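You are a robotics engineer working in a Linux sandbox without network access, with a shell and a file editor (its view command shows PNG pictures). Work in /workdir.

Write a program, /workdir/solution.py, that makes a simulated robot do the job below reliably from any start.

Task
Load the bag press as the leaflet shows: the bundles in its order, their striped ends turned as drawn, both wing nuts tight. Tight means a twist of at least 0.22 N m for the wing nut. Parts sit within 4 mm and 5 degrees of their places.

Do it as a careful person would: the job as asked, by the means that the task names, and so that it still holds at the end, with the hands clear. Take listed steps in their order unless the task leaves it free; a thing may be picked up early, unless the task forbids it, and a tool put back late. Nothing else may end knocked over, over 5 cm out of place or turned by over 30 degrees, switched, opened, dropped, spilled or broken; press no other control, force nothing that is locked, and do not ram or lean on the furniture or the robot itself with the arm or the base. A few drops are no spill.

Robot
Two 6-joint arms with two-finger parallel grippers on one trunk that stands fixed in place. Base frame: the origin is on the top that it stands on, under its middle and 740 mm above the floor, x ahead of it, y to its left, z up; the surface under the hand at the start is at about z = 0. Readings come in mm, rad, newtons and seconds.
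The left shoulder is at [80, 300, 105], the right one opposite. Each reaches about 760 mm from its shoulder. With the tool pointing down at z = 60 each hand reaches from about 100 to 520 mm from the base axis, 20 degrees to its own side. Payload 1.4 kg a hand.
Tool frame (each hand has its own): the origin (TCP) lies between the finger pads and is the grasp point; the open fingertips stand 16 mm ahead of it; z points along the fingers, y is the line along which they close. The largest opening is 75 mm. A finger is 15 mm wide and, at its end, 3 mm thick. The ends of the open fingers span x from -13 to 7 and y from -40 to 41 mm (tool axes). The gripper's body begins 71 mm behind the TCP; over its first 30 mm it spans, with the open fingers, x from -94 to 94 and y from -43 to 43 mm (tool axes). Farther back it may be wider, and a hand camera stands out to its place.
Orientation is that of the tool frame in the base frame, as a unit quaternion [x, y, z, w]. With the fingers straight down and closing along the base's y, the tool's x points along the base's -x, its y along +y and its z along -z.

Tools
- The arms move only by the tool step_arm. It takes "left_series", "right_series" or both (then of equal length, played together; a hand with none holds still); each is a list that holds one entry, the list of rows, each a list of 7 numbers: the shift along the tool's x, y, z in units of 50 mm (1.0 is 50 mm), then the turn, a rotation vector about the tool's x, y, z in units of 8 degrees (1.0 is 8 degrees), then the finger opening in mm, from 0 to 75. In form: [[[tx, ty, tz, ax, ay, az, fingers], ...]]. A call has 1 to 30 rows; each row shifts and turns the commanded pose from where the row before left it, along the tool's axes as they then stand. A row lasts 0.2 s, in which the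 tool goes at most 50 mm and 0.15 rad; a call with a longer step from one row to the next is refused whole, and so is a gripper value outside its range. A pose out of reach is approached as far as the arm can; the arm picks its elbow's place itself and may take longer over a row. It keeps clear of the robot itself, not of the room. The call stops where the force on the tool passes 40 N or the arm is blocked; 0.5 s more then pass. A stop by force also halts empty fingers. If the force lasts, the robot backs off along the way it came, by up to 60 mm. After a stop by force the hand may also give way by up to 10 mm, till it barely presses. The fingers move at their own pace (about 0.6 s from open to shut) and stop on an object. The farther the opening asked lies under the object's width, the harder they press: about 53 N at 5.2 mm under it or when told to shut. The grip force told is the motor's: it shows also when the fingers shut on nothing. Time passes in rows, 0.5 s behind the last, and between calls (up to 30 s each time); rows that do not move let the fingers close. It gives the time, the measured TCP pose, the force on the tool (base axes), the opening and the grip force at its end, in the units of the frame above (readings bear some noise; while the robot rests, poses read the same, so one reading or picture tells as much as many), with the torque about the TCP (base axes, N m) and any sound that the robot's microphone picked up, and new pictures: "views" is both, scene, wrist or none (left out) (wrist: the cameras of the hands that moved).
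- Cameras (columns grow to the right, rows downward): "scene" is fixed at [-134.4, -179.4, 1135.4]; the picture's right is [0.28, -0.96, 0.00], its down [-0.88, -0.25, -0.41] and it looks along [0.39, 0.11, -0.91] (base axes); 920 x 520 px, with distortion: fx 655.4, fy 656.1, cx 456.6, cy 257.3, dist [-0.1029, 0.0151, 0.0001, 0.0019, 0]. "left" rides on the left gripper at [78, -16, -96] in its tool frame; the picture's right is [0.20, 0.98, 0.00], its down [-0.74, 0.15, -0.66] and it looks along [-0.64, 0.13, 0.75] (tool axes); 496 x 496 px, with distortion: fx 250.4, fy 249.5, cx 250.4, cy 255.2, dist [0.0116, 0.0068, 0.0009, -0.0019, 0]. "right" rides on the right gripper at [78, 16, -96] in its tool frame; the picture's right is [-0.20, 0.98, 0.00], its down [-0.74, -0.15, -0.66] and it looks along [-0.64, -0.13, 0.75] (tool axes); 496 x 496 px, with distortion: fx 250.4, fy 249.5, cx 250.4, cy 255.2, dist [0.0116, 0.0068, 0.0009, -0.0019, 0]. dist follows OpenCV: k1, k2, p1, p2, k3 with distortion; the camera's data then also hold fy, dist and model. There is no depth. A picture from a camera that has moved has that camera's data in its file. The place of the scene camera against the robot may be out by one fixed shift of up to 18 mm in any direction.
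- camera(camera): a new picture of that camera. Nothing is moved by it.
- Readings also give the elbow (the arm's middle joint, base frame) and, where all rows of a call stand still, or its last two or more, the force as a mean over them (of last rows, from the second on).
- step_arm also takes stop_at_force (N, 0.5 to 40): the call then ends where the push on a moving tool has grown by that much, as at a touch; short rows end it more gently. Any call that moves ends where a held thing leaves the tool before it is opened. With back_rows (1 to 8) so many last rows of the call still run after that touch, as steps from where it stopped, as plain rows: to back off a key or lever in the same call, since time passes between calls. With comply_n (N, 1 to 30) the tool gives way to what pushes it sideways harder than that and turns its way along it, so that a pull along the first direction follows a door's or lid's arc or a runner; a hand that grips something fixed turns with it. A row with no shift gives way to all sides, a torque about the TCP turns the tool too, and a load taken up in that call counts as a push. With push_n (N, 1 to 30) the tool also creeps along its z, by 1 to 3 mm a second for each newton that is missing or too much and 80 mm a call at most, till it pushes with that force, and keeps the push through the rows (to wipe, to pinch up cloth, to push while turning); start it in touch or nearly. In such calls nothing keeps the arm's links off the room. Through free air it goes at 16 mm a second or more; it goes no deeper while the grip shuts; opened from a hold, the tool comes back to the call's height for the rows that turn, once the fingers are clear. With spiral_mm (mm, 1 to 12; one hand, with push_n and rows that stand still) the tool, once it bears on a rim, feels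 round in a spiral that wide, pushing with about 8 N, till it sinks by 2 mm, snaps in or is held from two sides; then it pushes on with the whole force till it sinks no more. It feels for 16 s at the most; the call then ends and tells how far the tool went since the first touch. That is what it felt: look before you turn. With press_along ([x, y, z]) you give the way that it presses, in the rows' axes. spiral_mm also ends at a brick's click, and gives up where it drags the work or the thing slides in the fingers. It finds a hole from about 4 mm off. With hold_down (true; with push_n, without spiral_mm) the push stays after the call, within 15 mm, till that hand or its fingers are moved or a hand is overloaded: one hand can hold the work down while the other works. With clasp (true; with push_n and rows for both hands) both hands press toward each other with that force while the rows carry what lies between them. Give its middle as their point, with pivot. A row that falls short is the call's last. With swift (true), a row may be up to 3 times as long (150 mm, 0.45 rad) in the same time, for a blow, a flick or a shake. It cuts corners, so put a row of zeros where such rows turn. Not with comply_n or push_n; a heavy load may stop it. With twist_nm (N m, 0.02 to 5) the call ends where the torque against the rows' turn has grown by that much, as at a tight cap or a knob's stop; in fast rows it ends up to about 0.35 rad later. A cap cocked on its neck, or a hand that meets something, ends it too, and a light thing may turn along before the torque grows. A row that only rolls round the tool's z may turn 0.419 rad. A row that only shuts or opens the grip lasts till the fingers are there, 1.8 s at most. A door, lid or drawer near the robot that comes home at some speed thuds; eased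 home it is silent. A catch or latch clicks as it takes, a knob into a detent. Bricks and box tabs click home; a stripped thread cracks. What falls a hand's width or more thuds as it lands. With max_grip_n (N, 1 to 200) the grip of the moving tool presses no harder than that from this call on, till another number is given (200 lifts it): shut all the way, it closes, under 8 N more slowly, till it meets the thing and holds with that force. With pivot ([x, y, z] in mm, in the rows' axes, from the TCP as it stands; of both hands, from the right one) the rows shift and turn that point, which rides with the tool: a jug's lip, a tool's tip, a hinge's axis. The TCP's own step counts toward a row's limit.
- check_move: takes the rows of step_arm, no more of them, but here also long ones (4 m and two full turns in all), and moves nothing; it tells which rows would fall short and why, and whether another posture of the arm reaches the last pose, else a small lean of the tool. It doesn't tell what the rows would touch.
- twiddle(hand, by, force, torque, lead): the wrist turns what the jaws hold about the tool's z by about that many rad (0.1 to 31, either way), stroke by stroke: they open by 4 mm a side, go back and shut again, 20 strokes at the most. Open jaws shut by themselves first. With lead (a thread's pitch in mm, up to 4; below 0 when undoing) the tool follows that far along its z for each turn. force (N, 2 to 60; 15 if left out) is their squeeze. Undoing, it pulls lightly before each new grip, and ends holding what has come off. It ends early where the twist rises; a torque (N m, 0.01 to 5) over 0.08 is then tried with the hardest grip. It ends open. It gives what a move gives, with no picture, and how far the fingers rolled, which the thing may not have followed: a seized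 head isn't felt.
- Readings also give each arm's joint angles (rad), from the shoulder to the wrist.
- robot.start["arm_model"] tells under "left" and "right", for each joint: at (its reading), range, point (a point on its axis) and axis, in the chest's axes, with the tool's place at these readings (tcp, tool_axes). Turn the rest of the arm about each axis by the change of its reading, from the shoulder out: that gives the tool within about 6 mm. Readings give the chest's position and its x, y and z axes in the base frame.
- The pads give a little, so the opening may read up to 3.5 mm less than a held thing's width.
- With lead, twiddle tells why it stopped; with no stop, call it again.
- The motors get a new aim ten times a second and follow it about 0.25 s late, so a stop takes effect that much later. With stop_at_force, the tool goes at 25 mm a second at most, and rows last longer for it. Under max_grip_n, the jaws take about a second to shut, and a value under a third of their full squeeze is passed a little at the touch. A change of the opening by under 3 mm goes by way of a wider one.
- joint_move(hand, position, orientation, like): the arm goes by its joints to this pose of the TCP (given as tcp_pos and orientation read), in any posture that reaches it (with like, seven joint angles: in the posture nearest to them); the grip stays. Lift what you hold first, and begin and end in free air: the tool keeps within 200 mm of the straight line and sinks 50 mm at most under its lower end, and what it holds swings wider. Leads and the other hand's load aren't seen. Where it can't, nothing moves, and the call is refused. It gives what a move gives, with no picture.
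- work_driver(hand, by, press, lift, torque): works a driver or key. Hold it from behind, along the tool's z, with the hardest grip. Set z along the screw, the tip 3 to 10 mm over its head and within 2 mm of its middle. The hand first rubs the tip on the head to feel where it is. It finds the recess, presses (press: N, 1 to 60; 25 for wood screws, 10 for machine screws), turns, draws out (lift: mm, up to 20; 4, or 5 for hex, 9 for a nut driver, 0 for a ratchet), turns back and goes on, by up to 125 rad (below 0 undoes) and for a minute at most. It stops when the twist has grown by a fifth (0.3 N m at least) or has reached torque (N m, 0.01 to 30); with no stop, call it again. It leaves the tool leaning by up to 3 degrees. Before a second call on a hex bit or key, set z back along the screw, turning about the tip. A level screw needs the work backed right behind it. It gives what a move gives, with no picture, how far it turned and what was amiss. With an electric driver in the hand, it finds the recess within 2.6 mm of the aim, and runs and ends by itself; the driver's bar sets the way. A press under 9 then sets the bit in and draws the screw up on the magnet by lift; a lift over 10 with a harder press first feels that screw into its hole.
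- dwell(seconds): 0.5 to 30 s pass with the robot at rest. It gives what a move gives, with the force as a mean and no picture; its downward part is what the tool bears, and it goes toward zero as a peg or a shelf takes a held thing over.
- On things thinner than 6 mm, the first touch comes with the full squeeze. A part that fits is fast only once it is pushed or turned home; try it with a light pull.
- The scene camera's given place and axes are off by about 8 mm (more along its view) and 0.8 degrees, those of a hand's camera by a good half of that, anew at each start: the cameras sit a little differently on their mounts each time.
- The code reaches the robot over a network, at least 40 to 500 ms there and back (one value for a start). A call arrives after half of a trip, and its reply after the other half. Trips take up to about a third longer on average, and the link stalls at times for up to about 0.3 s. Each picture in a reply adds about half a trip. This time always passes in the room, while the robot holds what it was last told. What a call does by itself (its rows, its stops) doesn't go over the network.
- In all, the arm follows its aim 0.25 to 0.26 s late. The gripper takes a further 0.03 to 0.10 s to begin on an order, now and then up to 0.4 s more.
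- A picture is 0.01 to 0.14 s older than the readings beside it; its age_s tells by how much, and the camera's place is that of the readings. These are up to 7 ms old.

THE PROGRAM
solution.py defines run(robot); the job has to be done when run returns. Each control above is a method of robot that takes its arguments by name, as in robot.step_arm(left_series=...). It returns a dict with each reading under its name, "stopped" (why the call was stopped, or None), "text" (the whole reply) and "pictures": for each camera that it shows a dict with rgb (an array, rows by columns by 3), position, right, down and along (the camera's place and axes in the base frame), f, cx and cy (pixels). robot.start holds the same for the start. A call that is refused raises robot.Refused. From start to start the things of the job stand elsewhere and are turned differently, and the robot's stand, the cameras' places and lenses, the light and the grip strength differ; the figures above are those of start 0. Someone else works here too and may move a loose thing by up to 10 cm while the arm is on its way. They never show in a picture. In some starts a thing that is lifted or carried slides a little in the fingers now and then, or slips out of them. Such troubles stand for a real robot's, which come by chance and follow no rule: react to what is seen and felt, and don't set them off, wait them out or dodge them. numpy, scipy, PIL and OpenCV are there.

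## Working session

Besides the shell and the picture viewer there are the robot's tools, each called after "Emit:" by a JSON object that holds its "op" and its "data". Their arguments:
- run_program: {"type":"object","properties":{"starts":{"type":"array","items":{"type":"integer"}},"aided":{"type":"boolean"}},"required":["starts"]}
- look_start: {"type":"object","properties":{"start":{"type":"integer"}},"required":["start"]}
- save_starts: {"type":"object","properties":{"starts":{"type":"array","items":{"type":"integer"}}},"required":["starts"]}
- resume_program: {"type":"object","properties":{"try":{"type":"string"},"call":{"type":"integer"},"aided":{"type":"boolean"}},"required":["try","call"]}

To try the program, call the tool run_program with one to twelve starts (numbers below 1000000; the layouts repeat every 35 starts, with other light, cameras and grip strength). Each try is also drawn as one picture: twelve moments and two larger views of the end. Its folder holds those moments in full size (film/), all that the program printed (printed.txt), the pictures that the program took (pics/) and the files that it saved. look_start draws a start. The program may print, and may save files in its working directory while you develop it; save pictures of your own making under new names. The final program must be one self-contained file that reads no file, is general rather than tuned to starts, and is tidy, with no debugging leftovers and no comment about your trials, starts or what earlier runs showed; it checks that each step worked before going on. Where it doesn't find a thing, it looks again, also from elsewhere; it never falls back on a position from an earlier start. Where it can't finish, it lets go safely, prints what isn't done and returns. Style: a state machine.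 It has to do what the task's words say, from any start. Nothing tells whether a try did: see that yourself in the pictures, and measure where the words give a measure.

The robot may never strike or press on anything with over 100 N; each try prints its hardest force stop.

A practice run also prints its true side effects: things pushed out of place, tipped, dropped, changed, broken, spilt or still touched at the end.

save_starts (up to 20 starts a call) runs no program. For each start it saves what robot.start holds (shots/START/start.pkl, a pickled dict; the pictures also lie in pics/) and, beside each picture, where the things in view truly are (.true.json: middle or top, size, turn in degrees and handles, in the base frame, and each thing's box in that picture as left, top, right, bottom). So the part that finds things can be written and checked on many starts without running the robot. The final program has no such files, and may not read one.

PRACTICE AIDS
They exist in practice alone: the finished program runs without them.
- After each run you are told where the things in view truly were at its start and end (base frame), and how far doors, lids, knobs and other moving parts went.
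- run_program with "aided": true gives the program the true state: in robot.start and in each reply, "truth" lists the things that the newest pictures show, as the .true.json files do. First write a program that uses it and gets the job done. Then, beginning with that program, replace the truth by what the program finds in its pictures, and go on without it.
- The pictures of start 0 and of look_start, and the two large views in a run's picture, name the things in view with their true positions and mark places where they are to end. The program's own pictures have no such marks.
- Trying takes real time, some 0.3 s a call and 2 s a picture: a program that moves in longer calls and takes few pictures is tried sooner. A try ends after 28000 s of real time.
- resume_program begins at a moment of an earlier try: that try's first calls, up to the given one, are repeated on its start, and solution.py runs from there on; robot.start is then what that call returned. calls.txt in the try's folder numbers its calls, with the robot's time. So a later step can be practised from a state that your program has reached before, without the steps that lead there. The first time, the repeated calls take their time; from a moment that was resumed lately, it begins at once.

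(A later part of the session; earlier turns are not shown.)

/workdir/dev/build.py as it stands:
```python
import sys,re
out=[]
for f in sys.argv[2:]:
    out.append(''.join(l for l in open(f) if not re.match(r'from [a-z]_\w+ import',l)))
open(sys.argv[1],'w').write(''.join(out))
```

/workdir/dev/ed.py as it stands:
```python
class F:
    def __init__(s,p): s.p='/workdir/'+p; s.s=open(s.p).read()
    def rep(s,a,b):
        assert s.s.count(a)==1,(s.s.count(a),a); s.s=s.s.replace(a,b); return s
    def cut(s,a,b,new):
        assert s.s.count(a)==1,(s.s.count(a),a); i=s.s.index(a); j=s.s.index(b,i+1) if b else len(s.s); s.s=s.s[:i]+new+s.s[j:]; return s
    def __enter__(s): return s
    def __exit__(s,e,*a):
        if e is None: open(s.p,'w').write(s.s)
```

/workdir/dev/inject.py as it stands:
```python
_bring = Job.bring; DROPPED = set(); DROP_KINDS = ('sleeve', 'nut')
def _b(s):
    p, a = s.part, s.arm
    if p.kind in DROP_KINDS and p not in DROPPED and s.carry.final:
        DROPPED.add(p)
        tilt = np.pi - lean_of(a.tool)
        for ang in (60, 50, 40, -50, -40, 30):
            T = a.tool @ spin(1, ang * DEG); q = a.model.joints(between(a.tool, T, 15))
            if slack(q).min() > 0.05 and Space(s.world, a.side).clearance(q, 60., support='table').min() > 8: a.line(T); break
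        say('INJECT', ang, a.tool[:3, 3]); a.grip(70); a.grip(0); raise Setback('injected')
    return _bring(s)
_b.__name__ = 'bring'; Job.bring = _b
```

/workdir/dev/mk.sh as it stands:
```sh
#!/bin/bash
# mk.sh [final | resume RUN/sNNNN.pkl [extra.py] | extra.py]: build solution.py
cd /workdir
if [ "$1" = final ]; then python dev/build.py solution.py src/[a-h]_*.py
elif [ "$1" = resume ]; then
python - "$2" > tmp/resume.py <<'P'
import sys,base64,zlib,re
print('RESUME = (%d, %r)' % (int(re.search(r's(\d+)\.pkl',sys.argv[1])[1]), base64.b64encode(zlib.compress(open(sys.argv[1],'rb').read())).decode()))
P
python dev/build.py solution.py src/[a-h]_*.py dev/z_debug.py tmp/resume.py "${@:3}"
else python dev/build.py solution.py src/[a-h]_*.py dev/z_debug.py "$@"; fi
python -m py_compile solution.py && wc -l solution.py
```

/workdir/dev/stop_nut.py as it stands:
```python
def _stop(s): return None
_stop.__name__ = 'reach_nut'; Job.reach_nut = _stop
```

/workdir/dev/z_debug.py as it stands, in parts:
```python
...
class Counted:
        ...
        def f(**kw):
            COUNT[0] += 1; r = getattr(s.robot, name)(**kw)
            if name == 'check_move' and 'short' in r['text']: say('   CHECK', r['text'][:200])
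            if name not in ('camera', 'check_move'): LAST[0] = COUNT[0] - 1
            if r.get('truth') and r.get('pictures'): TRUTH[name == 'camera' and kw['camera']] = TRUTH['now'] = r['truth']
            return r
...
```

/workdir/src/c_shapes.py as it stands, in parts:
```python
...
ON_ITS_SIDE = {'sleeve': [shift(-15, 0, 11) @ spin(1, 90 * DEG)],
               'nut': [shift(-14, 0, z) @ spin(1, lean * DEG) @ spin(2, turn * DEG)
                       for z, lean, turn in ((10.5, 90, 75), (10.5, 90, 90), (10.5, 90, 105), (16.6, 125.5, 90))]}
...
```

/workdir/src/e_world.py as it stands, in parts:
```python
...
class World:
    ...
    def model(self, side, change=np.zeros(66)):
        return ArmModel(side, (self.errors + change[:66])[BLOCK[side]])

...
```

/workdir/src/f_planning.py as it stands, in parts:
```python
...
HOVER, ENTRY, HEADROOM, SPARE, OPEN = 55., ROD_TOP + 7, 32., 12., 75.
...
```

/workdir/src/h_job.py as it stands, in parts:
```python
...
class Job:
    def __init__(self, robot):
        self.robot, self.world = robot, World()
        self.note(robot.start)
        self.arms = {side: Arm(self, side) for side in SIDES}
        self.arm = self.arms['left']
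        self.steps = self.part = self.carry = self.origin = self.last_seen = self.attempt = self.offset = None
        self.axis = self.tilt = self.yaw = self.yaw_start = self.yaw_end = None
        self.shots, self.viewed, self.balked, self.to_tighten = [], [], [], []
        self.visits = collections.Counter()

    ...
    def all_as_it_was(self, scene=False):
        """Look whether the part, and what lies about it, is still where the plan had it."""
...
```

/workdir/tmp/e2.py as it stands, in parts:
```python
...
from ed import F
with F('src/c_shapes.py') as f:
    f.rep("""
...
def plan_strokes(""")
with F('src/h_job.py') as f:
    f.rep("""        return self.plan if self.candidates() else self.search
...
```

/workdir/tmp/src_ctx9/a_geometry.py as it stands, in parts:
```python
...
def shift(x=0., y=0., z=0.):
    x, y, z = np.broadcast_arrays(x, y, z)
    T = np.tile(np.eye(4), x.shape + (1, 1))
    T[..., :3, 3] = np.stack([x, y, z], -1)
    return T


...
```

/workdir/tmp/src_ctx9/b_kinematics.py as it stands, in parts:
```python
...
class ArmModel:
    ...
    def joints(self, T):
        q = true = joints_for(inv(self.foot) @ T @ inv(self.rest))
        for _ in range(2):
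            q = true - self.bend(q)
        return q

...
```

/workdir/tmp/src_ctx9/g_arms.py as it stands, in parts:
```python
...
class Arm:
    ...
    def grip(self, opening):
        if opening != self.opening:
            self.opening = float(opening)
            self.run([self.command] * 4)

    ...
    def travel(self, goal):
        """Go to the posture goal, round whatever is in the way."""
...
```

```bash
cd /workdir && cut -c1-190 runs/040_start4/out.txt
```

```text
NEXT_STEP 508 t 826.4 cpu 1 
PLAN 508 t 826.4 cpu 1 
APPROACH 508 t 826.4 cpu 5 washer [ 16.4 178.   -0. ] rel [-177.7 -201.3    0.    -0.     0.   -61.8] true [29.0, 178.0, 4.0] -42.0 0 0.0
   carry left False [ -8.    0.  -18.8   0.   15.9   0. ] [215. 350.   0.] roll 0
     . 509 l 6 at [  9.4 174.9  75.1] lag [0.2 0.9 1.3] F [ 0.6 -0.1  1. ] Mz -0.05 w 46.4 
   see 510 left 3 was(93,1.00,0.00) [-0.  -0.4  0.   0.  -0.  -0. ] sd [0.4 0.5 0.  0.  0.  0. ]
DESCEND 511 t 835.8 cpu 5 washer [ 16.2 178.3  -0. ] rel [-178.1 -201.5    0.    -0.     0.   -61.8] true [29.0, 178.0, 4.0] -42.0 0 0.0
     . 512 l 4 at [  9.1 173.9  31.3] lag [-0.2 -0.5  1.1] F [0.  0.3 2.4] Mz -0.02 w 46.4 
   see 513 left 2 was(116,1.00,0.00) [ 0.3  0.5  0.  -0.  -0.  -0. ] sd [0.4 0.5 0.  0.  0.  0. ]
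     . 514 l 3 at [  9.7 174.4  24.4] lag [ 0.1 -0.1  0.7] F [-0.2 -0.3  1.8] Mz -0.01 w 46.4 
     . 515 l 2 at [  8.8 174.9  22. ] lag [-0.4  0.7  0.8] F [ 0.8 -1.1  2.8] Mz -0.02 w 46.4 
     . 516 l 3 at [  8.9 174.1  19.4] lag [-0.6  0.5  1.2] F [1.  0.3 1.4] Mz 0.02 w 46.4 
   see 517 left 2 was(124,1.00,0.00) [-0.5 -0.1  0.  -0.  -0.  -0. ] sd [0.4 0.5 0.  0.  0.  0. ]
TAKE 517 t 842.5 cpu 5 washer [ 16.5 178.1  -0. ] rel [-177.9 -201.2    0.    -0.     0.   -61.8] true [29.0, 178.0, 4.0] -42.0 0 0.0
     . 518 l 4 at [  9.3 173.9  19.2] lag [0.  0.3 1.2] F [ 0.4 -0.7  3.8] Mz -0.02 w 30.6 
     . 519 l 6 at [  1.  167.6  54.4] lag [-0.1 -1.1 -1.1] F [-0.5  0.3 -2.1] Mz 0.01 w 30.6 
   see 520 left 3 was(145,0.95,0.00) [-0.6 -0.1  0.3  0.  -0.   0. ] sd [0.2 0.2 0.4 0.1 0.2 0. ]
BRING 520 t 846.8 cpu 5 washer [  1.3 167.9  54.6] rel [-167.9 -216.6   54.6    0.2   -0.3  -61.9] true [14.0, 167.0, 58.0] -42.0 0 54.0
     . 521 l 6 at [215.2 349.7  55.7] lag [ 0.8 -0.4  0.3] F [-0.6 -0.3  2.1] Mz 0.01 w 0.0 
   UNSEEN 522 [ 0. -0. -0.  0.  0.  0.]
   see 522 left 1 was!(137,0.06,0.57) [-0. -0. -0.  0.  0. -0.] sd [0.4 0.2 0.5 0.1 0.2 0. ]
LOWER 522 t 854.3 cpu 6 washer [215.2 349.7  55.7] rel [-347.2   -0.6   55.7    0.     0.2   88.6] true [233.0, 347.0, 4.0] 111.0 0 0.0
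     . 523 l 5 at [214.5 350.1  55. ] lag [ 0. -0. 47.] F [-0.8  0.1 -1.9] Mz 0.0 w 0.0 stopped in row 1 (left hand): the held thing left the tool; the commanded pose is now the measured one
PRINT Setback in lower: stopped in row 1 (left hand): the held thing left the tool; the commanded pose is now the measured one
RECOVER 523 t 855.9 cpu 6 washer [214.5 350.1  55. ] rel [-347.5   -1.2   55.1   -0.2    0.3   88.6] true [233.0, 347.0, 4.0] 111.0 0 0.0
     . 525 l 4 at [223.7 350.2  74.2] lag [0.1 0.1 0.2] F [ 0.4 -0.5  0. ] Mz -0.02 w 45.8 
     . 526 l 7 at [224.8 350.3 128. ] lag [ 1.2  0.2 -0.9] F [ 1.3 -0.4 -2.4] Mz 0.03 w 45.8 
SEARCH 526 t 861.8 cpu 6 
     . 527 l 2 at [160.6 508.  268.6] lag [-0.1 -1.9 -1.2] F [ 0.3 -0.1 -1.6] Mz 0.01 w 45.8 
   see 528 scene 9 sle?(41,0.38,0.00) 
   find nut 1 [336.6 -47.9]
   find washer 1 [219.2 350.7]
EXAMINE 528 t 865.0 cpu 6 washer [219.2 350.7   0. ] rel [-348.1    3.4    0.    -0.    -0.  -177.8] true [233.0, 347.0, 4.0] 111.0 0 0.0
PLAN 528 t 865.0 cpu 6 washer [219.2 350.7   0. ] rel [-348.1    3.4    0.    -0.    -0.  -177.8] true [233.0, 347.0, 4.0] 111.0 0 0.0
APPROACH 528 t 865.0 cpu 7 washer [219.2 350.7   0. ] rel [-348.1    3.4    0.    -0.    -0.  -177.8] true [233.0, 347.0, 4.0] 111.0 0 0.0
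   carry left True [  4.3   0.8 -19.3   2.1 -23.8   9.8] [ 221.1 -112.4  156. ] roll 0
     . 529 l 2 at [219.  344.1  76.2] lag [ 0.4 -2.3  1.9] F [2.2 0.2 1.7] Mz 0.01 w 45.8 
   see 530 left 2 was(143,1.00,0.00) [ 0.5 -0.1  0.  -0.  -0.  -0. ] sd [0.6 0.5 0.  0.  0.  0. ]
DESCEND 531 t 868.3 cpu 7 washer [219.2 351.2   0. ] rel [-348.6    3.5    0.    -0.    -0.  -177.8] true [233.0, 347.0, 4.0] 111.0 0 0.0
     . 532 l 4 at [218.  347.4  32.5] lag [-0.6  0.5  1.9] F [ 0.5 -2.2  1.2] Mz 0.02 w 45.8 
   see 533 left 1 was(149,1.00,0.00) [-0.1  0.4  0.  -0.  -0.  -0. ] sd [0.7 0.5 0.  0.  0.  0. ]
     . 534 l 2 at [218.6 346.4  29.4] lag [-0.2  0.1  0.8] F [ 0.1 -0.3  1.5] Mz 0.02 w 45.8 
     . 535 l 3 at [218.8 347.4  24.7] lag [0.2 0.9 1. ] F [ 0.1 -0.6  2. ] Mz 0.06 w 45.8 
     . 536 l 2 at [218.5 346.9  23. ] lag [0.3 0.8 1.7] F [-0.5 -0.4  0.3] Mz 0.0 w 45.8 
     . 537 l 3 at [218.2 347.   18.9] lag [0.1 1.  1. ] F [ 1.4  0.4 -1.2] Mz -0.02 w 45.8 
   see 538 left 2 was(149,1.00,0.00) [-0.4 -0.5  0.  -0.  -0.   0. ] sd [0.8 0.5 0.  0.  0.  0. ]
TAKE 538 t 876.2 cpu 7 washer [219.4 350.8   0. ] rel [-348.2    3.6    0.    -0.    -0.  -177.8] true [233.0, 347.0, 4.0] 111.0 0 0.0
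     . 539 l 4 at [218.4 347.1  18.6] lag [0.4 1.  1. ] F [ 0.3  0.1 -0.1] Mz -0.01 w 30.4 
     . 540 l 5 at [219.4 351.9  55.3] lag [ 0.5  1.1 -0.1] F [ 0.4 -0.8 -2.5] Mz 0.05 w 30.4 
   see 541 left 1 was(108,0.96,0.00) [-0.3 -0.   0.  -0.  -0.  -0. ] sd [0.5 0.3 0.3 0.1 0.1 0. ]
BRING 541 t 880.2 cpu 7 washer [219.5 351.6  55.3] rel [-349.     3.7   55.3   -0.2   -0.  -177.2] true [234.0, 348.0, 59.0] 106.0 1 55.0
     . 542 l 2 at [ 221.9 -107.6  214.1] lag [ 2.5  1.7 -1.3] F [-0.2 -3.7  2.5] Mz 0.01 w 30.4 
   see 543 left 8 boa?(99,0.31,0.00) was(108,1.00,0.00) [-0.2 -0.   0.1 -0.  -0.   0. ] sd [0.5 0.2 0.3 0.1 0.2 0. ]
     . 544 l 2 at [ 223.5 -111.2  183.4] lag [2.8 1.1 0.7] F [ 2.7 -6.   3.5] Mz 0.03 w 30.4 
   see 545 left 8 boa?(124,0.26,0.00) was(108,0.93,0.00) [-0.1 -0.   0.1 -0.  -0.   0. ] sd [0.5 0.2 0.3 0.1 0.2 0. ]
THREAD 545 t 887.8 cpu 8 washer [ 223.1 -111.   183.7] rel [113.6   2.  183.7   0.2   0.2  30.3] true [232.0, -114.0, 187.0] -46.0 0 183.0
     . 546 l 4 at [ 223.  -114.3  182.8] lag [ 2.1 -1.7 -0.2] F [-2.7  8.5 -5.7] Mz -0.02 w 30.4 
     . 547 l 2 at [ 220.7 -111.2  183.8] lag [1.8 0.1 0.5] F [-2.4  5.2 -4.8] Mz 0.0 w 30.4 
     . 548 l 3 at [ 221.4 -112.4  182.8] lag [2.5 0.  0.4] F [-2.3  5.1 -4.9] Mz 0.02 w 30.4 
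     . 549 l 3 at [ 219.7 -110.8  180.6] lag [ 1.4  1.5 -1.9] F [ 3.2 -5.3  3.3] Mz 0.02 w 30.4 
     . 550 l 3 at [ 221.7 -112.8  183.7] lag [ 2.2  1.3 -1.1] F [ 1.9 -4.   1.5] Mz 0.01 w 30.4 
     . 551 l 2 at [ 221.  -114.   185.2] lag [ 2.3 -0.1  1.2] F [-1.5  5.6 -4.4] Mz -0.02 w 30.4 
     . 552 l 2 at [ 221.4 -112.5  181.9] lag [ 2.9 -0.2  0.2] F [ 0.1 -1.6  2. ] Mz -0.01 w 30.4 
     . 553 l 4 at [ 220.7 -110.8  177.3] lag [ 2.7  1.3 -1.9] F [ 2.2 -5.1  2.4] Mz 0.03 w 30.4 
     . 554 l 3 at [ 220.1 -112.   177.7] lag [ 1.9  1.1 -1.5] F [ 1.5 -5.2  2. ] Mz -0.01 w 30.4 
     . 555 l 2 at [ 220.8 -112.7  176.5] lag [ 2.2  0.8 -1.6] F [-1.2  1.1 -2.8] Mz 0.01 w 30.4 
     . 556 l 5 at [ 221.4 -112.4  169.6] lag [ 2.7  1.  -1.9] F [ 2.3 -5.4  2.7] Mz 0.03 w 30.4 
   see 557 left 8 boa?(137,0.32,0.00) was(108,0.93,0.00) [-0.1  0.   0.  -0.  -0.   0. ] sd [0.6 0.2 0.4 0.1 0.2 0. ]
     . 558 l 5 at [ 220.1 -111.2  162.4] lag [ 1.6  1.7 -1.4] F [ 2.5 -5.7  3. ] Mz 0.0 w 30.4 
   see 559 left 8 ora?(23,0.00,0.00) boa?(148,0.38,0.00) was(108,0.93,0.00) [-0.1 -0.   0.  -0.  -0.   0. ] sd [0.6 0.2 0.4 0.1 0.2 0. ]
LOWER 559 t 906.0 cpu 8 washer [ 220.6 -110.6  162.5] rel [113.2  -0.4 162.5   0.   -0.1  29.9] true [230.0, -114.0, 166.0] -46.0 0 162.0
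     . 560 l 5 at [ 221.2 -111.3  156.2] lag [ 2.2  1.2 -0.2] F [ 2.8 -5.8  3.8] Mz 0.02 w 30.4 
RELEASE 560 t 908.4 cpu 8 washer [ 221.2 -111.3  156.2] rel [113.9   0.2 156.2   0.   -0.2  29.8] true [230.0, -114.0, 166.0] -46.0 0 162.0
     . 561 l 4 at [ 220.5 -108.9  173.8] lag [ 2.4  0.8 -0.9] F [ 1.5 -4.7  3.2] Mz 0.01 w 46.4 
     . 562 l 4 at [ 222.5 -109.9  201.7] lag [ 2.1 -0.6  1.1] F [-2.9  6.7 -4.9] Mz 0.0 w 46.4 
   see 563 left 8 boa?(127,0.26,0.00) was(131,0.85,0.00) [ 0.5 -0.2  0.1  0.   0.  -0. ] sd [0.5 0.3 0.3 0.2 0.2 0. ]
INSPECT 563 t 911.6 cpu 8 washer [ 221.3 -111.8  156.1] rel [114.4   0.3 156.1  -0.    0.   29.8] true [230.0, -115.0, 160.0] -47.0 0 156.0
```

```bash
cd /workdir && cat > dev/force_drag.py <<'E'
_pc = plan_carry; PC = [0]
def plan_carry(*a):
    PC[0] += 1
    return None if PC[0] == 1 else _pc(*a)
_ex = Job.examine
def _e(s): _ex(s)
_e.__name__ = 'examine'; Job.examine = _e
E
bash dev/mk.sh resume runs/034_start4/s0507.pkl dev/force_drag.py
```

```text
2088 solution.py
```

Emit:
{"op": "resume_program", "data": {"try": "034_start4", "call": 507, "aided": true}}

```text
start 4: the program ran to its end; ended at 862 s after 16 calls; force stops 0; side effects: none; picture: runs/041_start4/film.png
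truly, at the start (base frame, mm): orange bundle middle [311.0, 312.0, 10.0], turned 8.0 degrees; press board middle [31.0, -172.0, 5.0], turned 176.0 degrees; purple bundle middle [237.0, 213.0, 10.0], turned -2.0 degrees; press board middle [380.0, -318.0, 5.0], turned 7.0 degrees; pink bundle middle [215.0, 474.0, 10.0], turned -109.0 degrees; top beam middle [266.0, -496.0, 9.0], turned -43.0 degrees; spacer sleeve middle [115.0, 67.0, 15.0], turned -55.0 degrees; spacer sleeve middle [358.0, 96.0, 15.0], turned 83.0 degrees; thick washer middle [29.0, 178.0, 4.0], turned -42.0 degrees; thick washer middle [358.0, 13.0, 4.0], turned 175.0 degrees; wing nut middle [51.0, 79.0, 13.0], turned -106.0 degrees; wing nut middle [346.0, -52.0, 13.0], turned -66.0 degrees; blotting paper ream middle [550.0, 440.0, 15.0], turned -88.0 degrees; leaflet middle [501.0, -46.0, 133.0], turned -90.0 degrees
truly, at the end (base frame, mm): orange bundle middle [230.0, 1.0, 40.0], turned -89.0 degrees; press board middle [229.0, 0.0, 54.0], turned 90.0 degrees; purple bundle middle [230.0, -1.0, 69.0], turned 90.0 degrees; press board middle [230.0, 0.0, 83.0], turned 90.0 degrees; pink bundle middle [231.0, 0.0, 98.0], turned -90.0 degrees; top beam middle [230.0, 1.0, 117.0], turned 90.0 degrees; spacer sleeve middle [230.0, 116.0, 141.0], turned -26.0 degrees; spacer sleeve middle [230.0, -116.0, 141.0], turned 60.0 degrees; thick washer middle [114.0, 115.0, 4.0], turned -42.0 degrees; thick washer middle [231.0, 114.0, 160.0], turned -118.0 degrees; wing nut middle [51.0, 79.0, 13.0], turned -106.0 degrees; wing nut middle [346.0, -52.0, 13.0], turned -66.0 degrees; leaflet middle [501.0, -46.0, 133.0], turned -90.0 degrees
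t 861.6 cpu 2
```

```bash
cd /workdir && cut -c1-170 runs/041_start4/out.txt
```

```text
NEXT_STEP 508 t 826.4 cpu 1 
PLAN 508 t 826.4 cpu 1 
DRAG 508 t 826.4 cpu 1 washer [ 16.4 178.   -0. ] rel [-177.7 -201.3    0.    -0.     0.   -61.8] true [29.0, 178.0, 4.0] -42.0 0 0.0
     . 509 l 6 at [ 22.6 173.2  80.4] lag [-0.4  1.2  1.4] F [0.2 0.6 1.1] Mz -0.06 w 46.4 
   see 510 left 7 was(102,1.00,0.00) sle?(83,0.45,0.00) [-0.1  0.1  0.   0.   0.  -0. ] sd [0.4 0.4 0.  0.  0.  0. ]
     . 511 l 4 at [ 22.8 173.4  78.7] lag [0.1 1.3 0.4] F [-0.3 -1.4  1.4] Mz -0.04 w 0.0 
     . 512 l 3 at [ 23.3 171.1  37.2] lag [ 0.2 -0.9  0.9] F [-0.7  0.8  1.4] Mz 0.04 w 0.0 
     . 513 l 3 at [ 22.8 173.   34.5] lag [-0.7  0.4  1.4] F [-0.7 -1.1  1.6] Mz 0.05 w 0.0 
     . 514 l 3 at [ 22.4 172.5  29.1] lag [-1.2  0.4  1.3] F [0.3 0.  2.3] Mz -0.02 w 0.0 
     . 515 l 3 at [ 22.2 171.8  26.1] lag [-1.8 -0.1  2.3] F [ 0.1 -0.7  1.4] Mz -0.03 w 0.0 
     . 516 l 12 at [108.8 110.6  24.4] lag [-8.8 11.8  3.4] F [-3.4  5.   7. ] Mz 0.04 w 0.0 
     . 517 l 7 at [114.6 100.5  76.2] lag [ 3.1 -9.2 -2.2] F [-1.3  1.6 -2.1] Mz 0.04 w 0.0 
SEARCH 517 t 844.4 cpu 1 
     . 518 l 4 at [158.1 509.6 267.3] lag [-2.8 -0.5 -2.4] F [-1.5 -1.4 -3.7] Mz 0.02 w 0.0 
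   see 519 scene 9 sle?(41,0.36,0.00) 
   find nut 1 [336.7 -48.1]
   find washer 1 None
     . 520 l 4 at [159.  510.  268.2] lag [-1.9 -0.1 -1.6] F [-0.3  1.3  0.5] Mz 0.0 w 75.0 
     . 522 l 4 at [ 81.  133.2 135. ] lag [-1.6  1.8 -2.9] F [-1.6 -1.4  1.7] Mz 0.08 w 75.0 
   see 523 left 7 pre?(354,0.21,0.00) 
   find washer 1 [102.6 116.1]
EXAMINE 523 t 861.6 cpu 2 washer [102.6 116.1   0. ] rel [-114.9 -115.8    0.    -0.     0.    78.2] true [114.0, 115.0, 4.0] -42.0 0 0.0
```

```bash
cd /workdir && python - <<'E'
import sys; sys.path.insert(0,'dev')
from ed import F
with F('src/h_job.py') as f:
    f.rep("""        arm = self.arm
        arm.travel(arm.model.joints(shift(z=HOVER) @ part.pose @ touch))
        if self.all_as_it_was():
            arm.grip(1)
""","""        arm = self.arm
        arm.grip(1)
        arm.travel(arm.model.joints(shift(z=HOVER) @ part.pose @ touch))
        if self.all_as_it_was():
""")
E
bash dev/mk.sh resume runs/038_start3/s0453.pkl dev/inject.py dev/stop_nut.py
```

```text
2095 solution.py
```

Emit:
{"op": "resume_program", "data": {"try": "038_start3", "call": 453, "aided": true}}

```text
start 3: the program ran to its end; ended at 729 s after 73 calls; force stops 0; side effects: none; picture: runs/042_start3/film.png
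truly, at the start (base frame, mm): orange bundle middle [415.0, 293.0, 10.0], turned -27.0 degrees; press board middle [311.0, -174.0, 5.0], turned 1.0 degrees; purple bundle middle [223.0, 242.0, 10.0], turned -121.0 degrees; press board middle [407.0, -280.0, 5.0], turned -174.0 degrees; pink bundle middle [413.0, 481.0, 10.0], turned -132.0 degrees; top beam middle [493.0, -422.0, 9.0], turned -11.0 degrees; spacer sleeve middle [387.0, 79.0, 15.0], turned 32.0 degrees; spacer sleeve middle [245.0, 11.0, 15.0], turned -144.0 degrees; thick washer middle [138.0, 46.0, 4.0], turned -40.0 degrees; thick washer middle [208.0, -79.0, 4.0], turned -26.0 degrees; wing nut middle [424.0, 135.0, 13.0], turned 33.0 degrees; wing nut middle [446.0, 53.0, 13.0], turned 31.0 degrees; blotting paper ream middle [650.0, 490.0, 15.0], turned -88.0 degrees; leaflet middle [606.0, -9.0, 133.0], turned -91.0 degrees
truly, at the end (base frame, mm): orange bundle middle [329.0, 50.0, 40.0], turned -90.0 degrees; press board middle [331.0, 51.0, 54.0], turned 90.0 degrees; purple bundle middle [330.0, 50.0, 69.0], turned 90.0 degrees; press board middle [330.0, 49.0, 83.0], turned -90.0 degrees; pink bundle middle [329.0, 50.0, 98.0], turned -90.0 degrees; top beam middle [329.0, 51.0, 117.0], turned 90.0 degrees; spacer sleeve middle [433.0, 311.0, 15.0], turned -143.0 degrees; spacer sleeve middle [227.0, -4.0, 10.0], turned -82.0 degrees; thick washer middle [138.0, 46.0, 4.0], turned -40.0 degrees; thick washer middle [208.0, -79.0, 4.0], turned -26.0 degrees; wing nut middle [424.0, 135.0, 13.0], turned 33.0 degrees; wing nut middle [446.0, 53.0, 13.0], turned 31.0 degrees
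Setback in bring: injected
Setback in bring: injected
CRASH                                            ^^^^^^^^^
  File "solution.py", line 411, in lies
    return [np.eye(4)] + ON_ITS_SIDE.get(self.kind, []) * self.fallen
                         ~~~~~~~~~~~~~~~~~~~~~~~~~~~~~~~^~~~~~~~~~~~~
TypeError: can't multiply sequence by non-int of type 'numpy.bool'

t 729.2 cpu 13
```

```bash
cd /workdir; grep -E "^(PLAN|APPROACH|EXAMINE|INJECT|PRINT|SEARCH|RELEASE|NEXT|DRAG|   find|   carry|Trace)" runs/042_start3/out.txt | sed -E 's/ rel \[[^]]*\]//' | cut -c1-150
```

```text
NEXT_STEP 454 t 609.5 cpu 1 
PLAN 454 t 609.5 cpu 1 
APPROACH 454 t 609.5 cpu 4 sleeve [384.   73.9  -0. ] true [245.0, 11.0, 15.0] -144.0 0 0.0
   carry left False [   4.7    2.7  -35.4    8.7  -11.6 -149. ] [425. 210.   0.] roll 0
RELEASE 475 t 644.0 cpu 6 sleeve [423.4 208.6   0. ] true [424.0, 215.0, 71.0] 82.0 10 54.0
EXAMINE 478 t 647.7 cpu 6 sleeve [424.1 208.4   0. ] true [425.0, 213.0, 15.0] 82.0 0 0.0
PLAN 478 t 647.7 cpu 6 sleeve [424.1 208.4   0. ] true [425.0, 213.0, 15.0] 82.0 0 0.0
APPROACH 478 t 647.7 cpu 6 sleeve [424.1 208.4   0. ] true [425.0, 213.0, 15.0] 82.0 0 0.0
   carry left True [  3.3  -1.2 -29.4  -3.5 -19.7 -19.7] [328.4 161.  126.1] roll 0
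INJECT -50 [422.7 214.2  80.4]
PRINT Setback in bring: injected
SEARCH 496 t 675.2 cpu 7 
   find sleeve 1 [433.4 305.1]
EXAMINE 498 t 679.9 cpu 8 sleeve [433.4 305.1  -0. ] true [433.0, 311.0, 15.0] -143.0 180 0.0
   find sleeve 3 [433.6 305.8]
PLAN 505 t 695.9 cpu 10 sleeve [433.6 305.8   0. ] true [433.0, 311.0, 15.0] -143.0 180 0.0
APPROACH 505 t 695.9 cpu 10 sleeve [240.7   7.8   0. ] true [245.0, 11.0, 15.0] -144.0 0 0.0
   carry left True [  5.8   4.9 -28.8  13.9 -38.1  38.1] [328.4 161.  126. ] roll 0
INJECT 30 [235.1   8.4  83. ]
PRINT Setback in bring: injected
SEARCH 524 t 724.3 cpu 12 
   find sleeve 1 [236.8  -5. ]
EXAMINE 526 t 729.2 cpu 13 sleeve [236.8  -5.   11. ] true [227.0, -4.0, 10.0] -82.0 90 -4.0
Traceback (most recent call last):
```

```bash
cd /workdir && python - <<'E'
import sys; sys.path.insert(0,'dev')
from ed import F
with F('src/c_shapes.py') as f:
    f.rep("return [np.eye(4)] + ON_ITS_SIDE.get(self.kind, []) * self.fallen","return [np.eye(4), *ON_ITS_SIDE.get(self.kind, [])] if self.fallen else [np.eye(4)]")
E
bash dev/mk.sh resume runs/038_start3/s0453.pkl dev/inject.py dev/stop_nut.py
```

```text
2095 solution.py
```

Emit:
{"op": "resume_program", "data": {"try": "038_start3", "call": 453, "aided": true}}

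```text
start 3: the program ran to its end; ended at 1362 s after 531 calls; force stops 0; side effects: none; picture: runs/043_start3/film.png
truly, at the start (base frame, mm): orange bundle middle [415.0, 293.0, 10.0], turned -27.0 degrees; press board middle [311.0, -174.0, 5.0], turned 1.0 degrees; purple bundle middle [223.0, 242.0, 10.0], turned -121.0 degrees; press board middle [407.0, -280.0, 5.0], turned -174.0 degrees; pink bundle middle [413.0, 481.0, 10.0], turned -132.0 degrees; top beam middle [493.0, -422.0, 9.0], turned -11.0 degrees; spacer sleeve middle [387.0, 79.0, 15.0], turned 32.0 degrees; spacer sleeve middle [245.0, 11.0, 15.0], turned -144.0 degrees; thick washer middle [138.0, 46.0, 4.0], turned -40.0 degrees; thick washer middle [208.0, -79.0, 4.0], turned -26.0 degrees; wing nut middle [424.0, 135.0, 13.0], turned 33.0 degrees; wing nut middle [446.0, 53.0, 13.0], turned 31.0 degrees; blotting paper ream middle [650.0, 490.0, 15.0], turned -88.0 degrees; leaflet middle [606.0, -9.0, 133.0], turned -91.0 degrees
truly, at the end (base frame, mm): orange bundle middle [329.0, 50.0, 40.0], turned -90.0 degrees; press board middle [331.0, 51.0, 54.0], turned 90.0 degrees; purple bundle middle [330.0, 50.0, 69.0], turned 90.0 degrees; press board middle [330.0, 49.0, 83.0], turned -90.0 degrees; pink bundle middle [329.0, 50.0, 98.0], turned -90.0 degrees; top beam middle [329.0, 49.0, 117.0], turned 90.0 degrees; spacer sleeve middle [331.0, -65.0, 141.0], turned -94.0 degrees; spacer sleeve middle [331.0, 165.0, 141.0], turned -96.0 degrees; thick washer middle [330.0, 164.0, 160.0], turned 10.0 degrees; thick washer middle [331.0, -64.0, 160.0], turned -88.0 degrees; wing nut middle [330.0, 165.0, 184.0], turned -94.0 degrees; wing nut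 middle [330.0, -65.0, 184.0], turned -112.0 degrees; leaflet middle [606.0, -9.0, 133.0], turned -91.0 degrees
Setback in bring: injected
Setback in bring: injected
Setback in bring: injected
Setback in bring: injected
t 1362.0 cpu 62
```

```bash
cd /workdir; grep -E "^(APPROACH|EXAMINE|INJECT|PRINT|SEARCH|NEXT|DRAG|   find|   carry|Trace)" runs/043_start3/out.txt | sed -E 's/ rel \[[^]]*\]//; s/ t [0-9.]+ cpu [0-9]+//' | cut -c1-150 | tail -n +13
```

```text
APPROACH 509 sleeve [416.  203.8  11. ] true [413.0, 223.0, 10.0] 16.0 90 -4.0
   carry left False [  8.6  -0.  -22.2  -0.  -65.7  -0. ] [422.3 330.6   3.8] roll 0
EXAMINE 530 sleeve [421.5 334.9   3. ] true [421.0, 339.0, 15.0] -102.0 0 0.0
   find sleeve 3 [422.1 333.5]
APPROACH 537 sleeve [241.1   7.4   0. ] true [245.0, 11.0, 15.0] -144.0 0 0.0
   carry left True [  5.8   4.9 -28.8  13.9 -38.1  38.1] [328.4 160.6 126.1] roll 0
INJECT 30 [235.2  10.   81.8]
PRINT Setback in bring: injected
SEARCH 555 
   find sleeve 1 [242.1   9.5]
EXAMINE 557 sleeve [242.1   9.5  -0. ] true [246.0, 13.0, 15.0] -144.0 0 0.0
   find sleeve 3 [242.8   9.5]
APPROACH 566 sleeve [242.8   9.5  -0. ] true [246.0, 13.0, 15.0] -144.0 0 0.0
   carry right True [  -7.5   -1.3  -28.8  -58.    -5.1 -159.4] [328.4 160.6 126.1] roll 0
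NEXT_STEP 718 sleeve [329.  161.4 126.1] true [331.0, 165.0, 141.0] -96.0 0 126.0
APPROACH 718 sleeve [421.5 333.4  -0. ] true [421.0, 339.0, 15.0] -102.0 0 0.0
   carry left True [  4.    3.4 -29.4   9.7 -26.7  39. ] [325.3 -69.3 126.1] roll 0
NEXT_STEP 769 sleeve [325.9 -69.7 126. ] true [331.0, -65.0, 141.0] -94.0 0 126.0
APPROACH 769 washer [134.4  43.7   0. ] true [138.0, 46.0, 4.0] -40.0 0 0.0
   carry left True [ -2.6   0.  -19.1  24.9  -0.  177.3] [328.4 160.7 156.1] roll -0
NEXT_STEP 805 washer [327.7 160.  156.3] true [330.0, 164.0, 160.0] 10.0 0 156.0
APPROACH 805 washer [202.7 -81.7  -0. ] true [208.0, -79.0, 4.0] -26.0 0 0.0
   carry right True [  -0.9   -2.5  -19.1  -15.3  -10.7 -108.6] [325.3 -69.3 156.1] roll 0
NEXT_STEP 838 washer [325.5 -68.7 156.2] true [331.0, -64.0, 160.0] -88.0 0 156.0
APPROACH 838 nut [422.1 129.6   0. ] true [424.0, 135.0, 13.0] 33.0 0 0.0
   carry left False [ -0.9   0.4 -18.5  -0.    0.  -21.9] [460. 210.   0.] roll 0
EXAMINE 861 nut [458.7 209.3   0. ] true [459.0, 215.0, 13.0] 60.0 0 0.0
APPROACH 861 nut [458.7 209.3   0. ] true [459.0, 215.0, 13.0] 60.0 0 0.0
   carry left True [  3.5   0.  -19.9   0.  -19.9   0. ] [328.4 160.7 172.1] roll -0
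INJECT -50 [458.8 204.5  71.6]
PRINT Setback in bring: injected
SEARCH 883 
   find nut 1 [474.6 229.8]
EXAMINE 885 nut [474.6 229.8  -0. ] true [475.0, 236.0, 13.0] 57.0 0 0.0
   find nut 3 [474.7 230.9]
APPROACH 894 nut [442.9  47.    0. ] true [446.0, 53.0, 13.0] 31.0 0 0.0
   carry left True [  3.3  -1.3 -19.9  -3.8 -19.7 -21.7] [328.4 160.7 172.1] roll 0
INJECT 30 [444.5  45.1  77. ]
PRINT Setback in bring: injected
SEARCH 913 
   find nut 1 [445.8  45.2]
EXAMINE 915 nut [445.8  45.2  -0. ] true [449.0, 51.0, 13.0] 32.0 0 0.0
   find nut 3 [446.5  45.9]
APPROACH 923 nut [474.8 230.6   0. ] true [475.0, 236.0, 13.0] 57.0 0 0.0
   carry left True [  3.5   0.  -19.9   0.  -19.9   0. ] [328.4 160.7 172.1] roll -0
NEXT_STEP 954 nut [328.4 160.6 171.4] true [330.0, 165.0, 184.0] -94.0 0 171.0
APPROACH 954 nut [446.2  45.1   0. ] true [449.0, 51.0, 13.0] 32.0 0 0.0
   carry right True [  1.1  -7.5 -23.3 -28.4 -32.7 -78. ] [325.3 -69.2 172. ] roll 0
NEXT_STEP 984 nut [325.3 -69.5 171.9] true [330.0, -65.0, 184.0] -112.0 0 171.0
```

```bash
cd /workdir && cat dev/lg.py | head -20; awk '/^APPROACH 566/,/^NEXT_STEP 718/' runs/043_start3/out.txt | grep -E "^[A-Z]|see|SLID|UNSEEN" | sed -E 's/ t [0-9.]+ cpu [0-9]+//; s/ sd \[.*//' | cut -c1-170 | head -50
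```

```text
import sys,re,glob
d=sorted(glob.glob(f'/workdir/runs/{sys.argv[1]}*'),key=len)[0]; a,b=int(sys.argv[2]),int(sys.argv[3]); n=0
for l in open(d+'/out.txt'):
    m=re.match(r'\s*(?:[A-Z_]+|\.|see) (\d+) ',l)
    if m and not l.startswith('   find'): n=int(m[1])
    if a<=n<=b and (len(sys.argv)<5 or re.search(sys.argv[4],l)):
        l=re.sub(r' t [\d.]+ cpu \d+','',l); l=re.sub(r'; the commanded.*','',l); l=re.sub(r' sd \[.*','',l); l=re.sub(r'\s+',' ',l).replace('[ ','[').replace(' ]',']')
        print(l[:170])
APPROACH 566 sleeve [242.8   9.5  -0. ] rel [ 37.3 -83.6  -0.   -0.   -0.  -79.1] true [246.0, 13.0, 15.0] -144.0 0 0.0
   see 569 right 9 sle(182,0.91,0.00) [ 0.4  0.1 -0.  -0.   0.  -0. ]
DESCEND 570 sleeve [242.4   9.4  -0. ] rel [ 37.4 -83.9  -0.   -0.   -0.  -79.1] true [246.0, 13.0, 15.0] -144.0 0 0.0
   see 572 right 8 pre?(746,0.48,0.00) sle(182,1.00,0.00) [-0.   0.2 -0.  -0.  -0.  -0. ]
   see 577 right 9 pin?(53,0.32,0.00) sle(185,0.83,0.00) [-0.3  0.1 -0.  -0.  -0.  -0. ]
TAKE 577 sleeve [242.7   9.1  -0. ] rel [ 37.7 -83.6  -0.1  -0.   -0.  -79.1] true [246.0, 13.0, 15.0] -144.0 0 0.0
   SLID 580 [-0.7  0.5 -0.7 -0.9 -5.2  0. ]
   see 580 right 9 sle(97,1.00,0.00) [-0.6  0.2 -0.1  0.   0.2  0. ]
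BRING 580 sleeve [243.5   9.2  52.7] rel [ 37.6 -82.8  52.7  -4.3  -3.6 -78.9] true [246.0, 13.0, 69.0] -144.0 0 54.0
   SLID 582 [-0.4  0.1  0.9  1.   5.8  0. ]
   see 582 right 5 sle(99,1.00,0.00) [-0.1  0.  -0.1  0.   0.3 -0. ]
BRING 582 sleeve [325.5 159.7 218.8] rel [-114.    -2.8  218.8    1.8    6.3  -20.2] true [325.0, 160.0, 234.0] -85.0 6 217.0
   see 584 right 6 sle(99,1.00,0.00) [-0.   0.   0.1 -0.  -0.  -0. ]
   see 586 right 7 pin?(36,0.33,0.00) sle(98,1.00,0.00) [-0.1  0.  -0.   0.   0.1  0. ]
THREAD 586 sleeve [325.8 161.6 179.9] rel [-116.    -2.6  179.8   -0.2   -0.3  -29.8] true [326.0, 164.0, 195.0] -95.0 2 180.0
   see 598 right 7 pre?(155,0.45,0.00) sle(98,0.89,0.00) [-0.  0. -0.  0.  0.  0.]
   see 600 right 8 pre?(130,0.49,0.00) sle(98,0.89,0.00) [-0.1  0.   0.   0.   0.1 -0. ]
   see 612 right 6 pre?(154,0.39,0.00) sle(85,0.89,0.00) [ 0.  -0.  -0.   0.   0.1  0. ]
   see 624 right 6 pre?(153,0.47,0.00) sle(85,0.88,0.00) [ 0.  -0.   0.   0.   0.1 -0. ]
   see 636 right 5 pre?(153,0.47,0.00) boa?(138,0.36,0.00) sle(85,0.83,0.00) [-0.  -0.   0.   0.   0.1 -0. ]
   see 645 right 5 pre?(153,0.39,0.00) boa?(137,0.36,0.00) sle(80,0.82,0.00) [-0. -0. -0.  0.  0. -0.]
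   see 652 right 6 pre?(153,0.47,0.00) sle(75,0.74,0.00) [ 0. -0.  0.  0.  0. -0.]
   see 664 right 6 pre?(153,0.47,0.00) sle(75,0.80,0.00) [ 0.  -0.  -0.   0.   0.1 -0. ]
   see 676 right 6 pre?(153,0.39,0.00) sle(80,0.81,0.00) [-0.  -0.   0.1  0.   0.1 -0. ]
   see 688 right 5 pre?(164,0.43,0.00) boa?(137,0.23,0.00) sle(76,0.76,0.00) [-0.1 -0.   0.   0.   0.1 -0. ]
   see 700 right 5 pre?(145,0.49,0.00) boa?(137,0.16,0.00) sle(80,0.64,0.00) [-0.  -0.   0.1  0.   0.1 -0. ]
   see 712 right 5 pre?(167,0.43,0.00) ora?(24,0.00,0.00) boa?(136,0.30,0.00) sle(80,0.60,0.00) [ 0. -0.  0.  0.  0.  0.]
   see 714 right 7 pre?(168,0.43,0.00) ora?(24,0.50,0.00) sle(38,1.00,0.00) [ 0.1 -0.   0.   0.   0.   0. ]
LOWER 714 sleeve [328.6 161.4 125.8] rel [-115.7    0.1  125.7    0.5    1.5  -29.9] true [329.0, 164.0, 141.0] -96.0 1 126.0
RELEASE 715 sleeve [328.4 161.5 125.5] rel [-115.8    0.   125.4    0.5    1.6  -29.9] true [329.0, 164.0, 141.0] -96.0 1 126.0
   see 718 right 10 sle(77,0.93,0.00) [-0.2  0.5  0.   0.  -0.  -0. ]
INSPECT 718 sleeve [329.  161.4 126.1] rel [-115.7    0.6  126.    -0.    -0.   -29.9] true [331.0, 165.0, 141.0] -96.0 0 126.0
NEXT_STEP 718 sleeve [329.  161.4 126.1] rel [-115.7    0.6  126.    -0.    -0.   -29.9] true [331.0, 165.0, 141.0] -96.0 0 126.0
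```

```bash
cd /workdir && python dev/lg.py 043_start3 584 646 '^     \. ' | cut -c1-110 | awk '{print}' | head -60
```

```text
 . 585 r 2 at [326.1 161.3 179.9] lag [-1.3 0.6 -2.8] F [-1.8 -2.9 -3.4] Mz -0.01 w 20.7 
 . 587 r 3 at [327.7 162.4 182.6] lag [-0.2 1.7 -0.4] F [-4.8 -8.2 -5.] Mz -0.02 w 20.7 
 . 588 r 3 at [327.7 158.3 179.6] lag [-1.2 -1.9 -5.7] F [2.5 6.2 4.8] Mz -0.08 w 20.7 
 . 589 r 2 at [328.3 160.1 182.5] lag [-0.9 -2.4 -6.2] F [4.4 7.3 3.4] Mz 0.01 w 20.7 
 . 590 r 2 at [328.3 161.9 185.2] lag [-0.7 -1.4 -4.1] F [-2.5 -5.2 -3.] Mz -0.05 w 20.7 
 . 591 r 2 at [328.7 161.9 184.8] lag [0.1 -0.2 -2.2] F [-3.7 -6.6 -5.1] Mz -0.03 w 20.7 
 . 592 r 5 at [327.1 158.2 178.1] lag [-0.6 -2.3 -6.8] F [2.9 6.4 4.3] Mz -0.01 w 20.7 
 . 593 r 4 at [327.7 161.8 185.1] lag [-0.9 -1.2 -4.6] F [3. 3.2 2.6] Mz -0.02 w 20.7 
 . 594 r 5 at [327.5 160.2 178.3] lag [-1.2 -2.1 -7.1] F [3.6 7.2 3.2] Mz -0.01 w 20.7 
 . 595 r 2 at [327.4 160.4 178.3] lag [-1.5 -2.2 -6.4] F [0. -1. -1.6] Mz -0.03 w 20.7 
 . 596 r 3 at [327.7 161.2 176.] lag [-1.6 -1.5 -7.3] F [3.8 6.9 3.9] Mz 0.01 w 20.7 
 . 597 r 5 at [329.1 161.7 172.] lag [-0.3 -1.3 -5.3] F [3.4 6. 3.1] Mz -0.03 w 20.7 
 . 599 r 5 at [329.2 161.6 161.1] lag [-0.1 -1.4 -6.2] F [3.2 6.9 3.] Mz -0.03 w 20.7 
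 . 601 r 7 at [329.6 161.3 143.2] lag [1.3 0.4 0.2] F [1.9 4.6 2.2] Mz 0.0 w 20.7 
 . 602 r 3 at [327.6 161.9 143.5] lag [0.6 1.1 2.2] F [0.4 0.4 -0.1] Mz 0.05 w 20.7 
 . 603 r 2 at [328.5 161.5 143.1] lag [1.2 1.9 2.3] F [-0.2 -1.9 -0.7] Mz -0.01 w 20.7 
 . 604 r 2 at [328.5 161.5 142.3] lag [1.6 2.6 1.6] F [2.3 5. 2.6] Mz 0.02 w 20.7 
 . 605 r 2 at [328.6 161.5 144.6] lag [2.1 3.5 3.1] F [-1.1 -4.6 -2.8] Mz 0.03 w 20.7 
 . 606 r 3 at [328.9 161.1 141.1] lag [3. 4. 1.2] F [4.3 7.3 1.4] Mz -0.01 w 20.7 
 . 607 r 2 at [328.5 161.4 142.2] lag [3.5 4.7 0.4] F [3.6 5.2 -0.4] Mz -0.03 w 20.7 
 . 608 r 3 at [328.6 161.3 142.] lag [3.9 4.9 2.7] F [3.3 7.8 1.7] Mz -0.02 w 20.7 
 . 609 r 3 at [327.6 161.7 139.5] lag [3.1 5.7 3.] F [3.5 7.5 2.3] Mz 0.05 w 20.7 
 . 610 r 2 at [328. 161.5 138.2] lag [3.2 5.9 3.7] F [4.5 7.5 1.7] Mz -0.01 w 20.7 
 . 611 r 5 at [327.9 161.6 134.2] lag [3. 5.9 7.8] F [2.4 4.2 7.1] Mz 0.05 w 20.7 
 . 613 r 3 at [329. 161.7 143.] lag [1.8 0.9 0.2] F [-2.6 -5.9 -4.6] Mz 0.04 w 20.7 
 . 614 r 2 at [327.7 162.3 143.7] lag [1.9 1.7 0.4] F [-0.9 -3.2 -3.3] Mz 0.01 w 20.7 
 . 615 r 2 at [328.3 161.7 144.2] lag [3.1 2.7 1.5] F [-1.8 -3.2 -4.6] Mz 0.04 w 20.7 
 . 616 r 2 at [327.7 162.2 143.3] lag [3.7 4. 1.9] F [-0.6 -2.7 -4.3] Mz 0.06 w 20.7 
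 . 617 r 2 at [327.5 162.1 143.1] lag [4. 5.3 2.] F [5.3 8.7 2.7] Mz 0.06 w 20.7 
 . 618 r 3 at [328.2 161.6 144.1] lag [5.1 6.2 3.1] F [3.5 4.6 0.6] Mz 0.05 w 20.7 
 . 619 r 2 at [327.6 162. 143.7] lag [5.6 7.4 3.9] F [0.9 -0.2 -4.1] Mz 0.01 w 20.7 
 . 620 r 3 at [328. 161.5 142.2] lag [6.4 7.6 5.9] F [3. 4.5 1.7] Mz 0.03 w 20.7 
 . 621 r 3 at [327.3 161.5 138.8] lag [6.2 8.1 5.4] F [4.8 6.8 3.2] Mz 0.07 w 20.7 
 . 622 r 2 at [327.1 161.9 137.4] lag [6.1 9.1 5.9] F [5.2 7.6 1.6] Mz 0.06 w 20.7 
 . 623 r 5 at [327.7 161.3 134.2] lag [6.7 8.4 10.1] F [3.7 5.4 7.5] Mz 0.02 w 20.7 
 . 625 r 3 at [330. 161.1 144.] lag [2.5 0.9 1.1] F [-1.2 -0.9 -3.3] Mz -0.01 w 20.7 
 . 626 r 3 at [328.1 161.9 143.4] lag [2.2 1.4 1.6] F [4.1 6.6 2.9] Mz 0.05 w 20.7 
 . 627 r 2 at [328.7 161.4 143.2] lag [3.4 2.9 1.9] F [-1.4 -0.8 -5.8] Mz 0.01 w 20.7 
 . 628 r 2 at [327.8 161.4 144.2] lag [3.8 4.4 3.2] F [0.5 -2.4 -5.1] Mz 0.04 w 20.7 
 . 629 r 3 at [327.7 161.5 143.2] lag [4.1 5.9 3.6] F [6.3 9.1 1.7] Mz 0.02 w 20.7 
 . 630 r 2 at [328. 160.8 142.8] lag [4.7 6.6 3.6] F [5. 9.5 2.6] Mz 0.0 w 20.7 
 . 631 r 4 at [327.3 160.6 142.7] lag [4.8 7.4 3.6] F [3.3 3.7 -2.] Mz -0.01 w 20.7 
 . 632 r 3 at [327.1 160.6 141.2] lag [4.8 8. 5.3] F [5. 8.7 3.7] Mz 0.06 w 20.7 
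 . 633 r 3 at [327.8 160. 139.3] lag [5.5 7.8 6.] F [6.2 11.9 3.8] Mz -0.01 w 20.7 
 . 634 r 2 at [327. 160.1 136.9] lag [5.1 7.9 5.9] F [5.7 9.5 3.4] Mz 0.03 w 20.7 
 . 635 r 5 at [326.7 160.4 133.9] lag [4.7 8.1 9.9] F [6.3 7.8 7.8] Mz 0.02 w 20.7 
 . 637 r 3 at [329.1 160.3 138.9] lag [1.1 0.7 -3.7] F [2.9 2.8 -3.6] Mz 0.04 w 20.7 
 . 638 r 3 at [329.3 160. 143.4] lag [2.1 0.8 -1.2] F [0.2 0.2 -5.5] Mz -0.02 w 20.7 
 . 639 r 3 at [327.9 160.7 143.6] lag [1.8 1.7 -0.5] F [5.4 10. 1.9] Mz 0.01 w 20.7 
 . 640 r 2 at [328.2 160.3 143.] lag [1.8 2.2 -0.2] F [5.5 9.9 3.2] Mz 0.01 w 20.7 
 . 641 r 3 at [328.4 159.9 140.8] lag [2.1 2. 0.8] F [5.7 9.7 3.8] Mz 0.01 w 20.7 
 . 642 r 2 at [328.2 160.4 139.1] lag [2.1 2.6 1.3] F [4.9 8.1 2.7] Mz 0.02 w 20.7 
 . 643 r 2 at [328.5 159.9 137.3] lag [2.6 2.5 1.6] F [5.7 9.4 2.1] Mz -0.04 w 20.7 
 . 644 r 5 at [329.1 159.4 134.1] lag [3.3 1.9 5.7] F [4.4 8.4 7.1] Mz -0.02 w 20.5 
 . 646 r 3 at [329.4 160.6 141.4] lag [0.7 0.4 -1.2] F [-1.8 -2.1 -7.] Mz -0.01 w 20.5 
```

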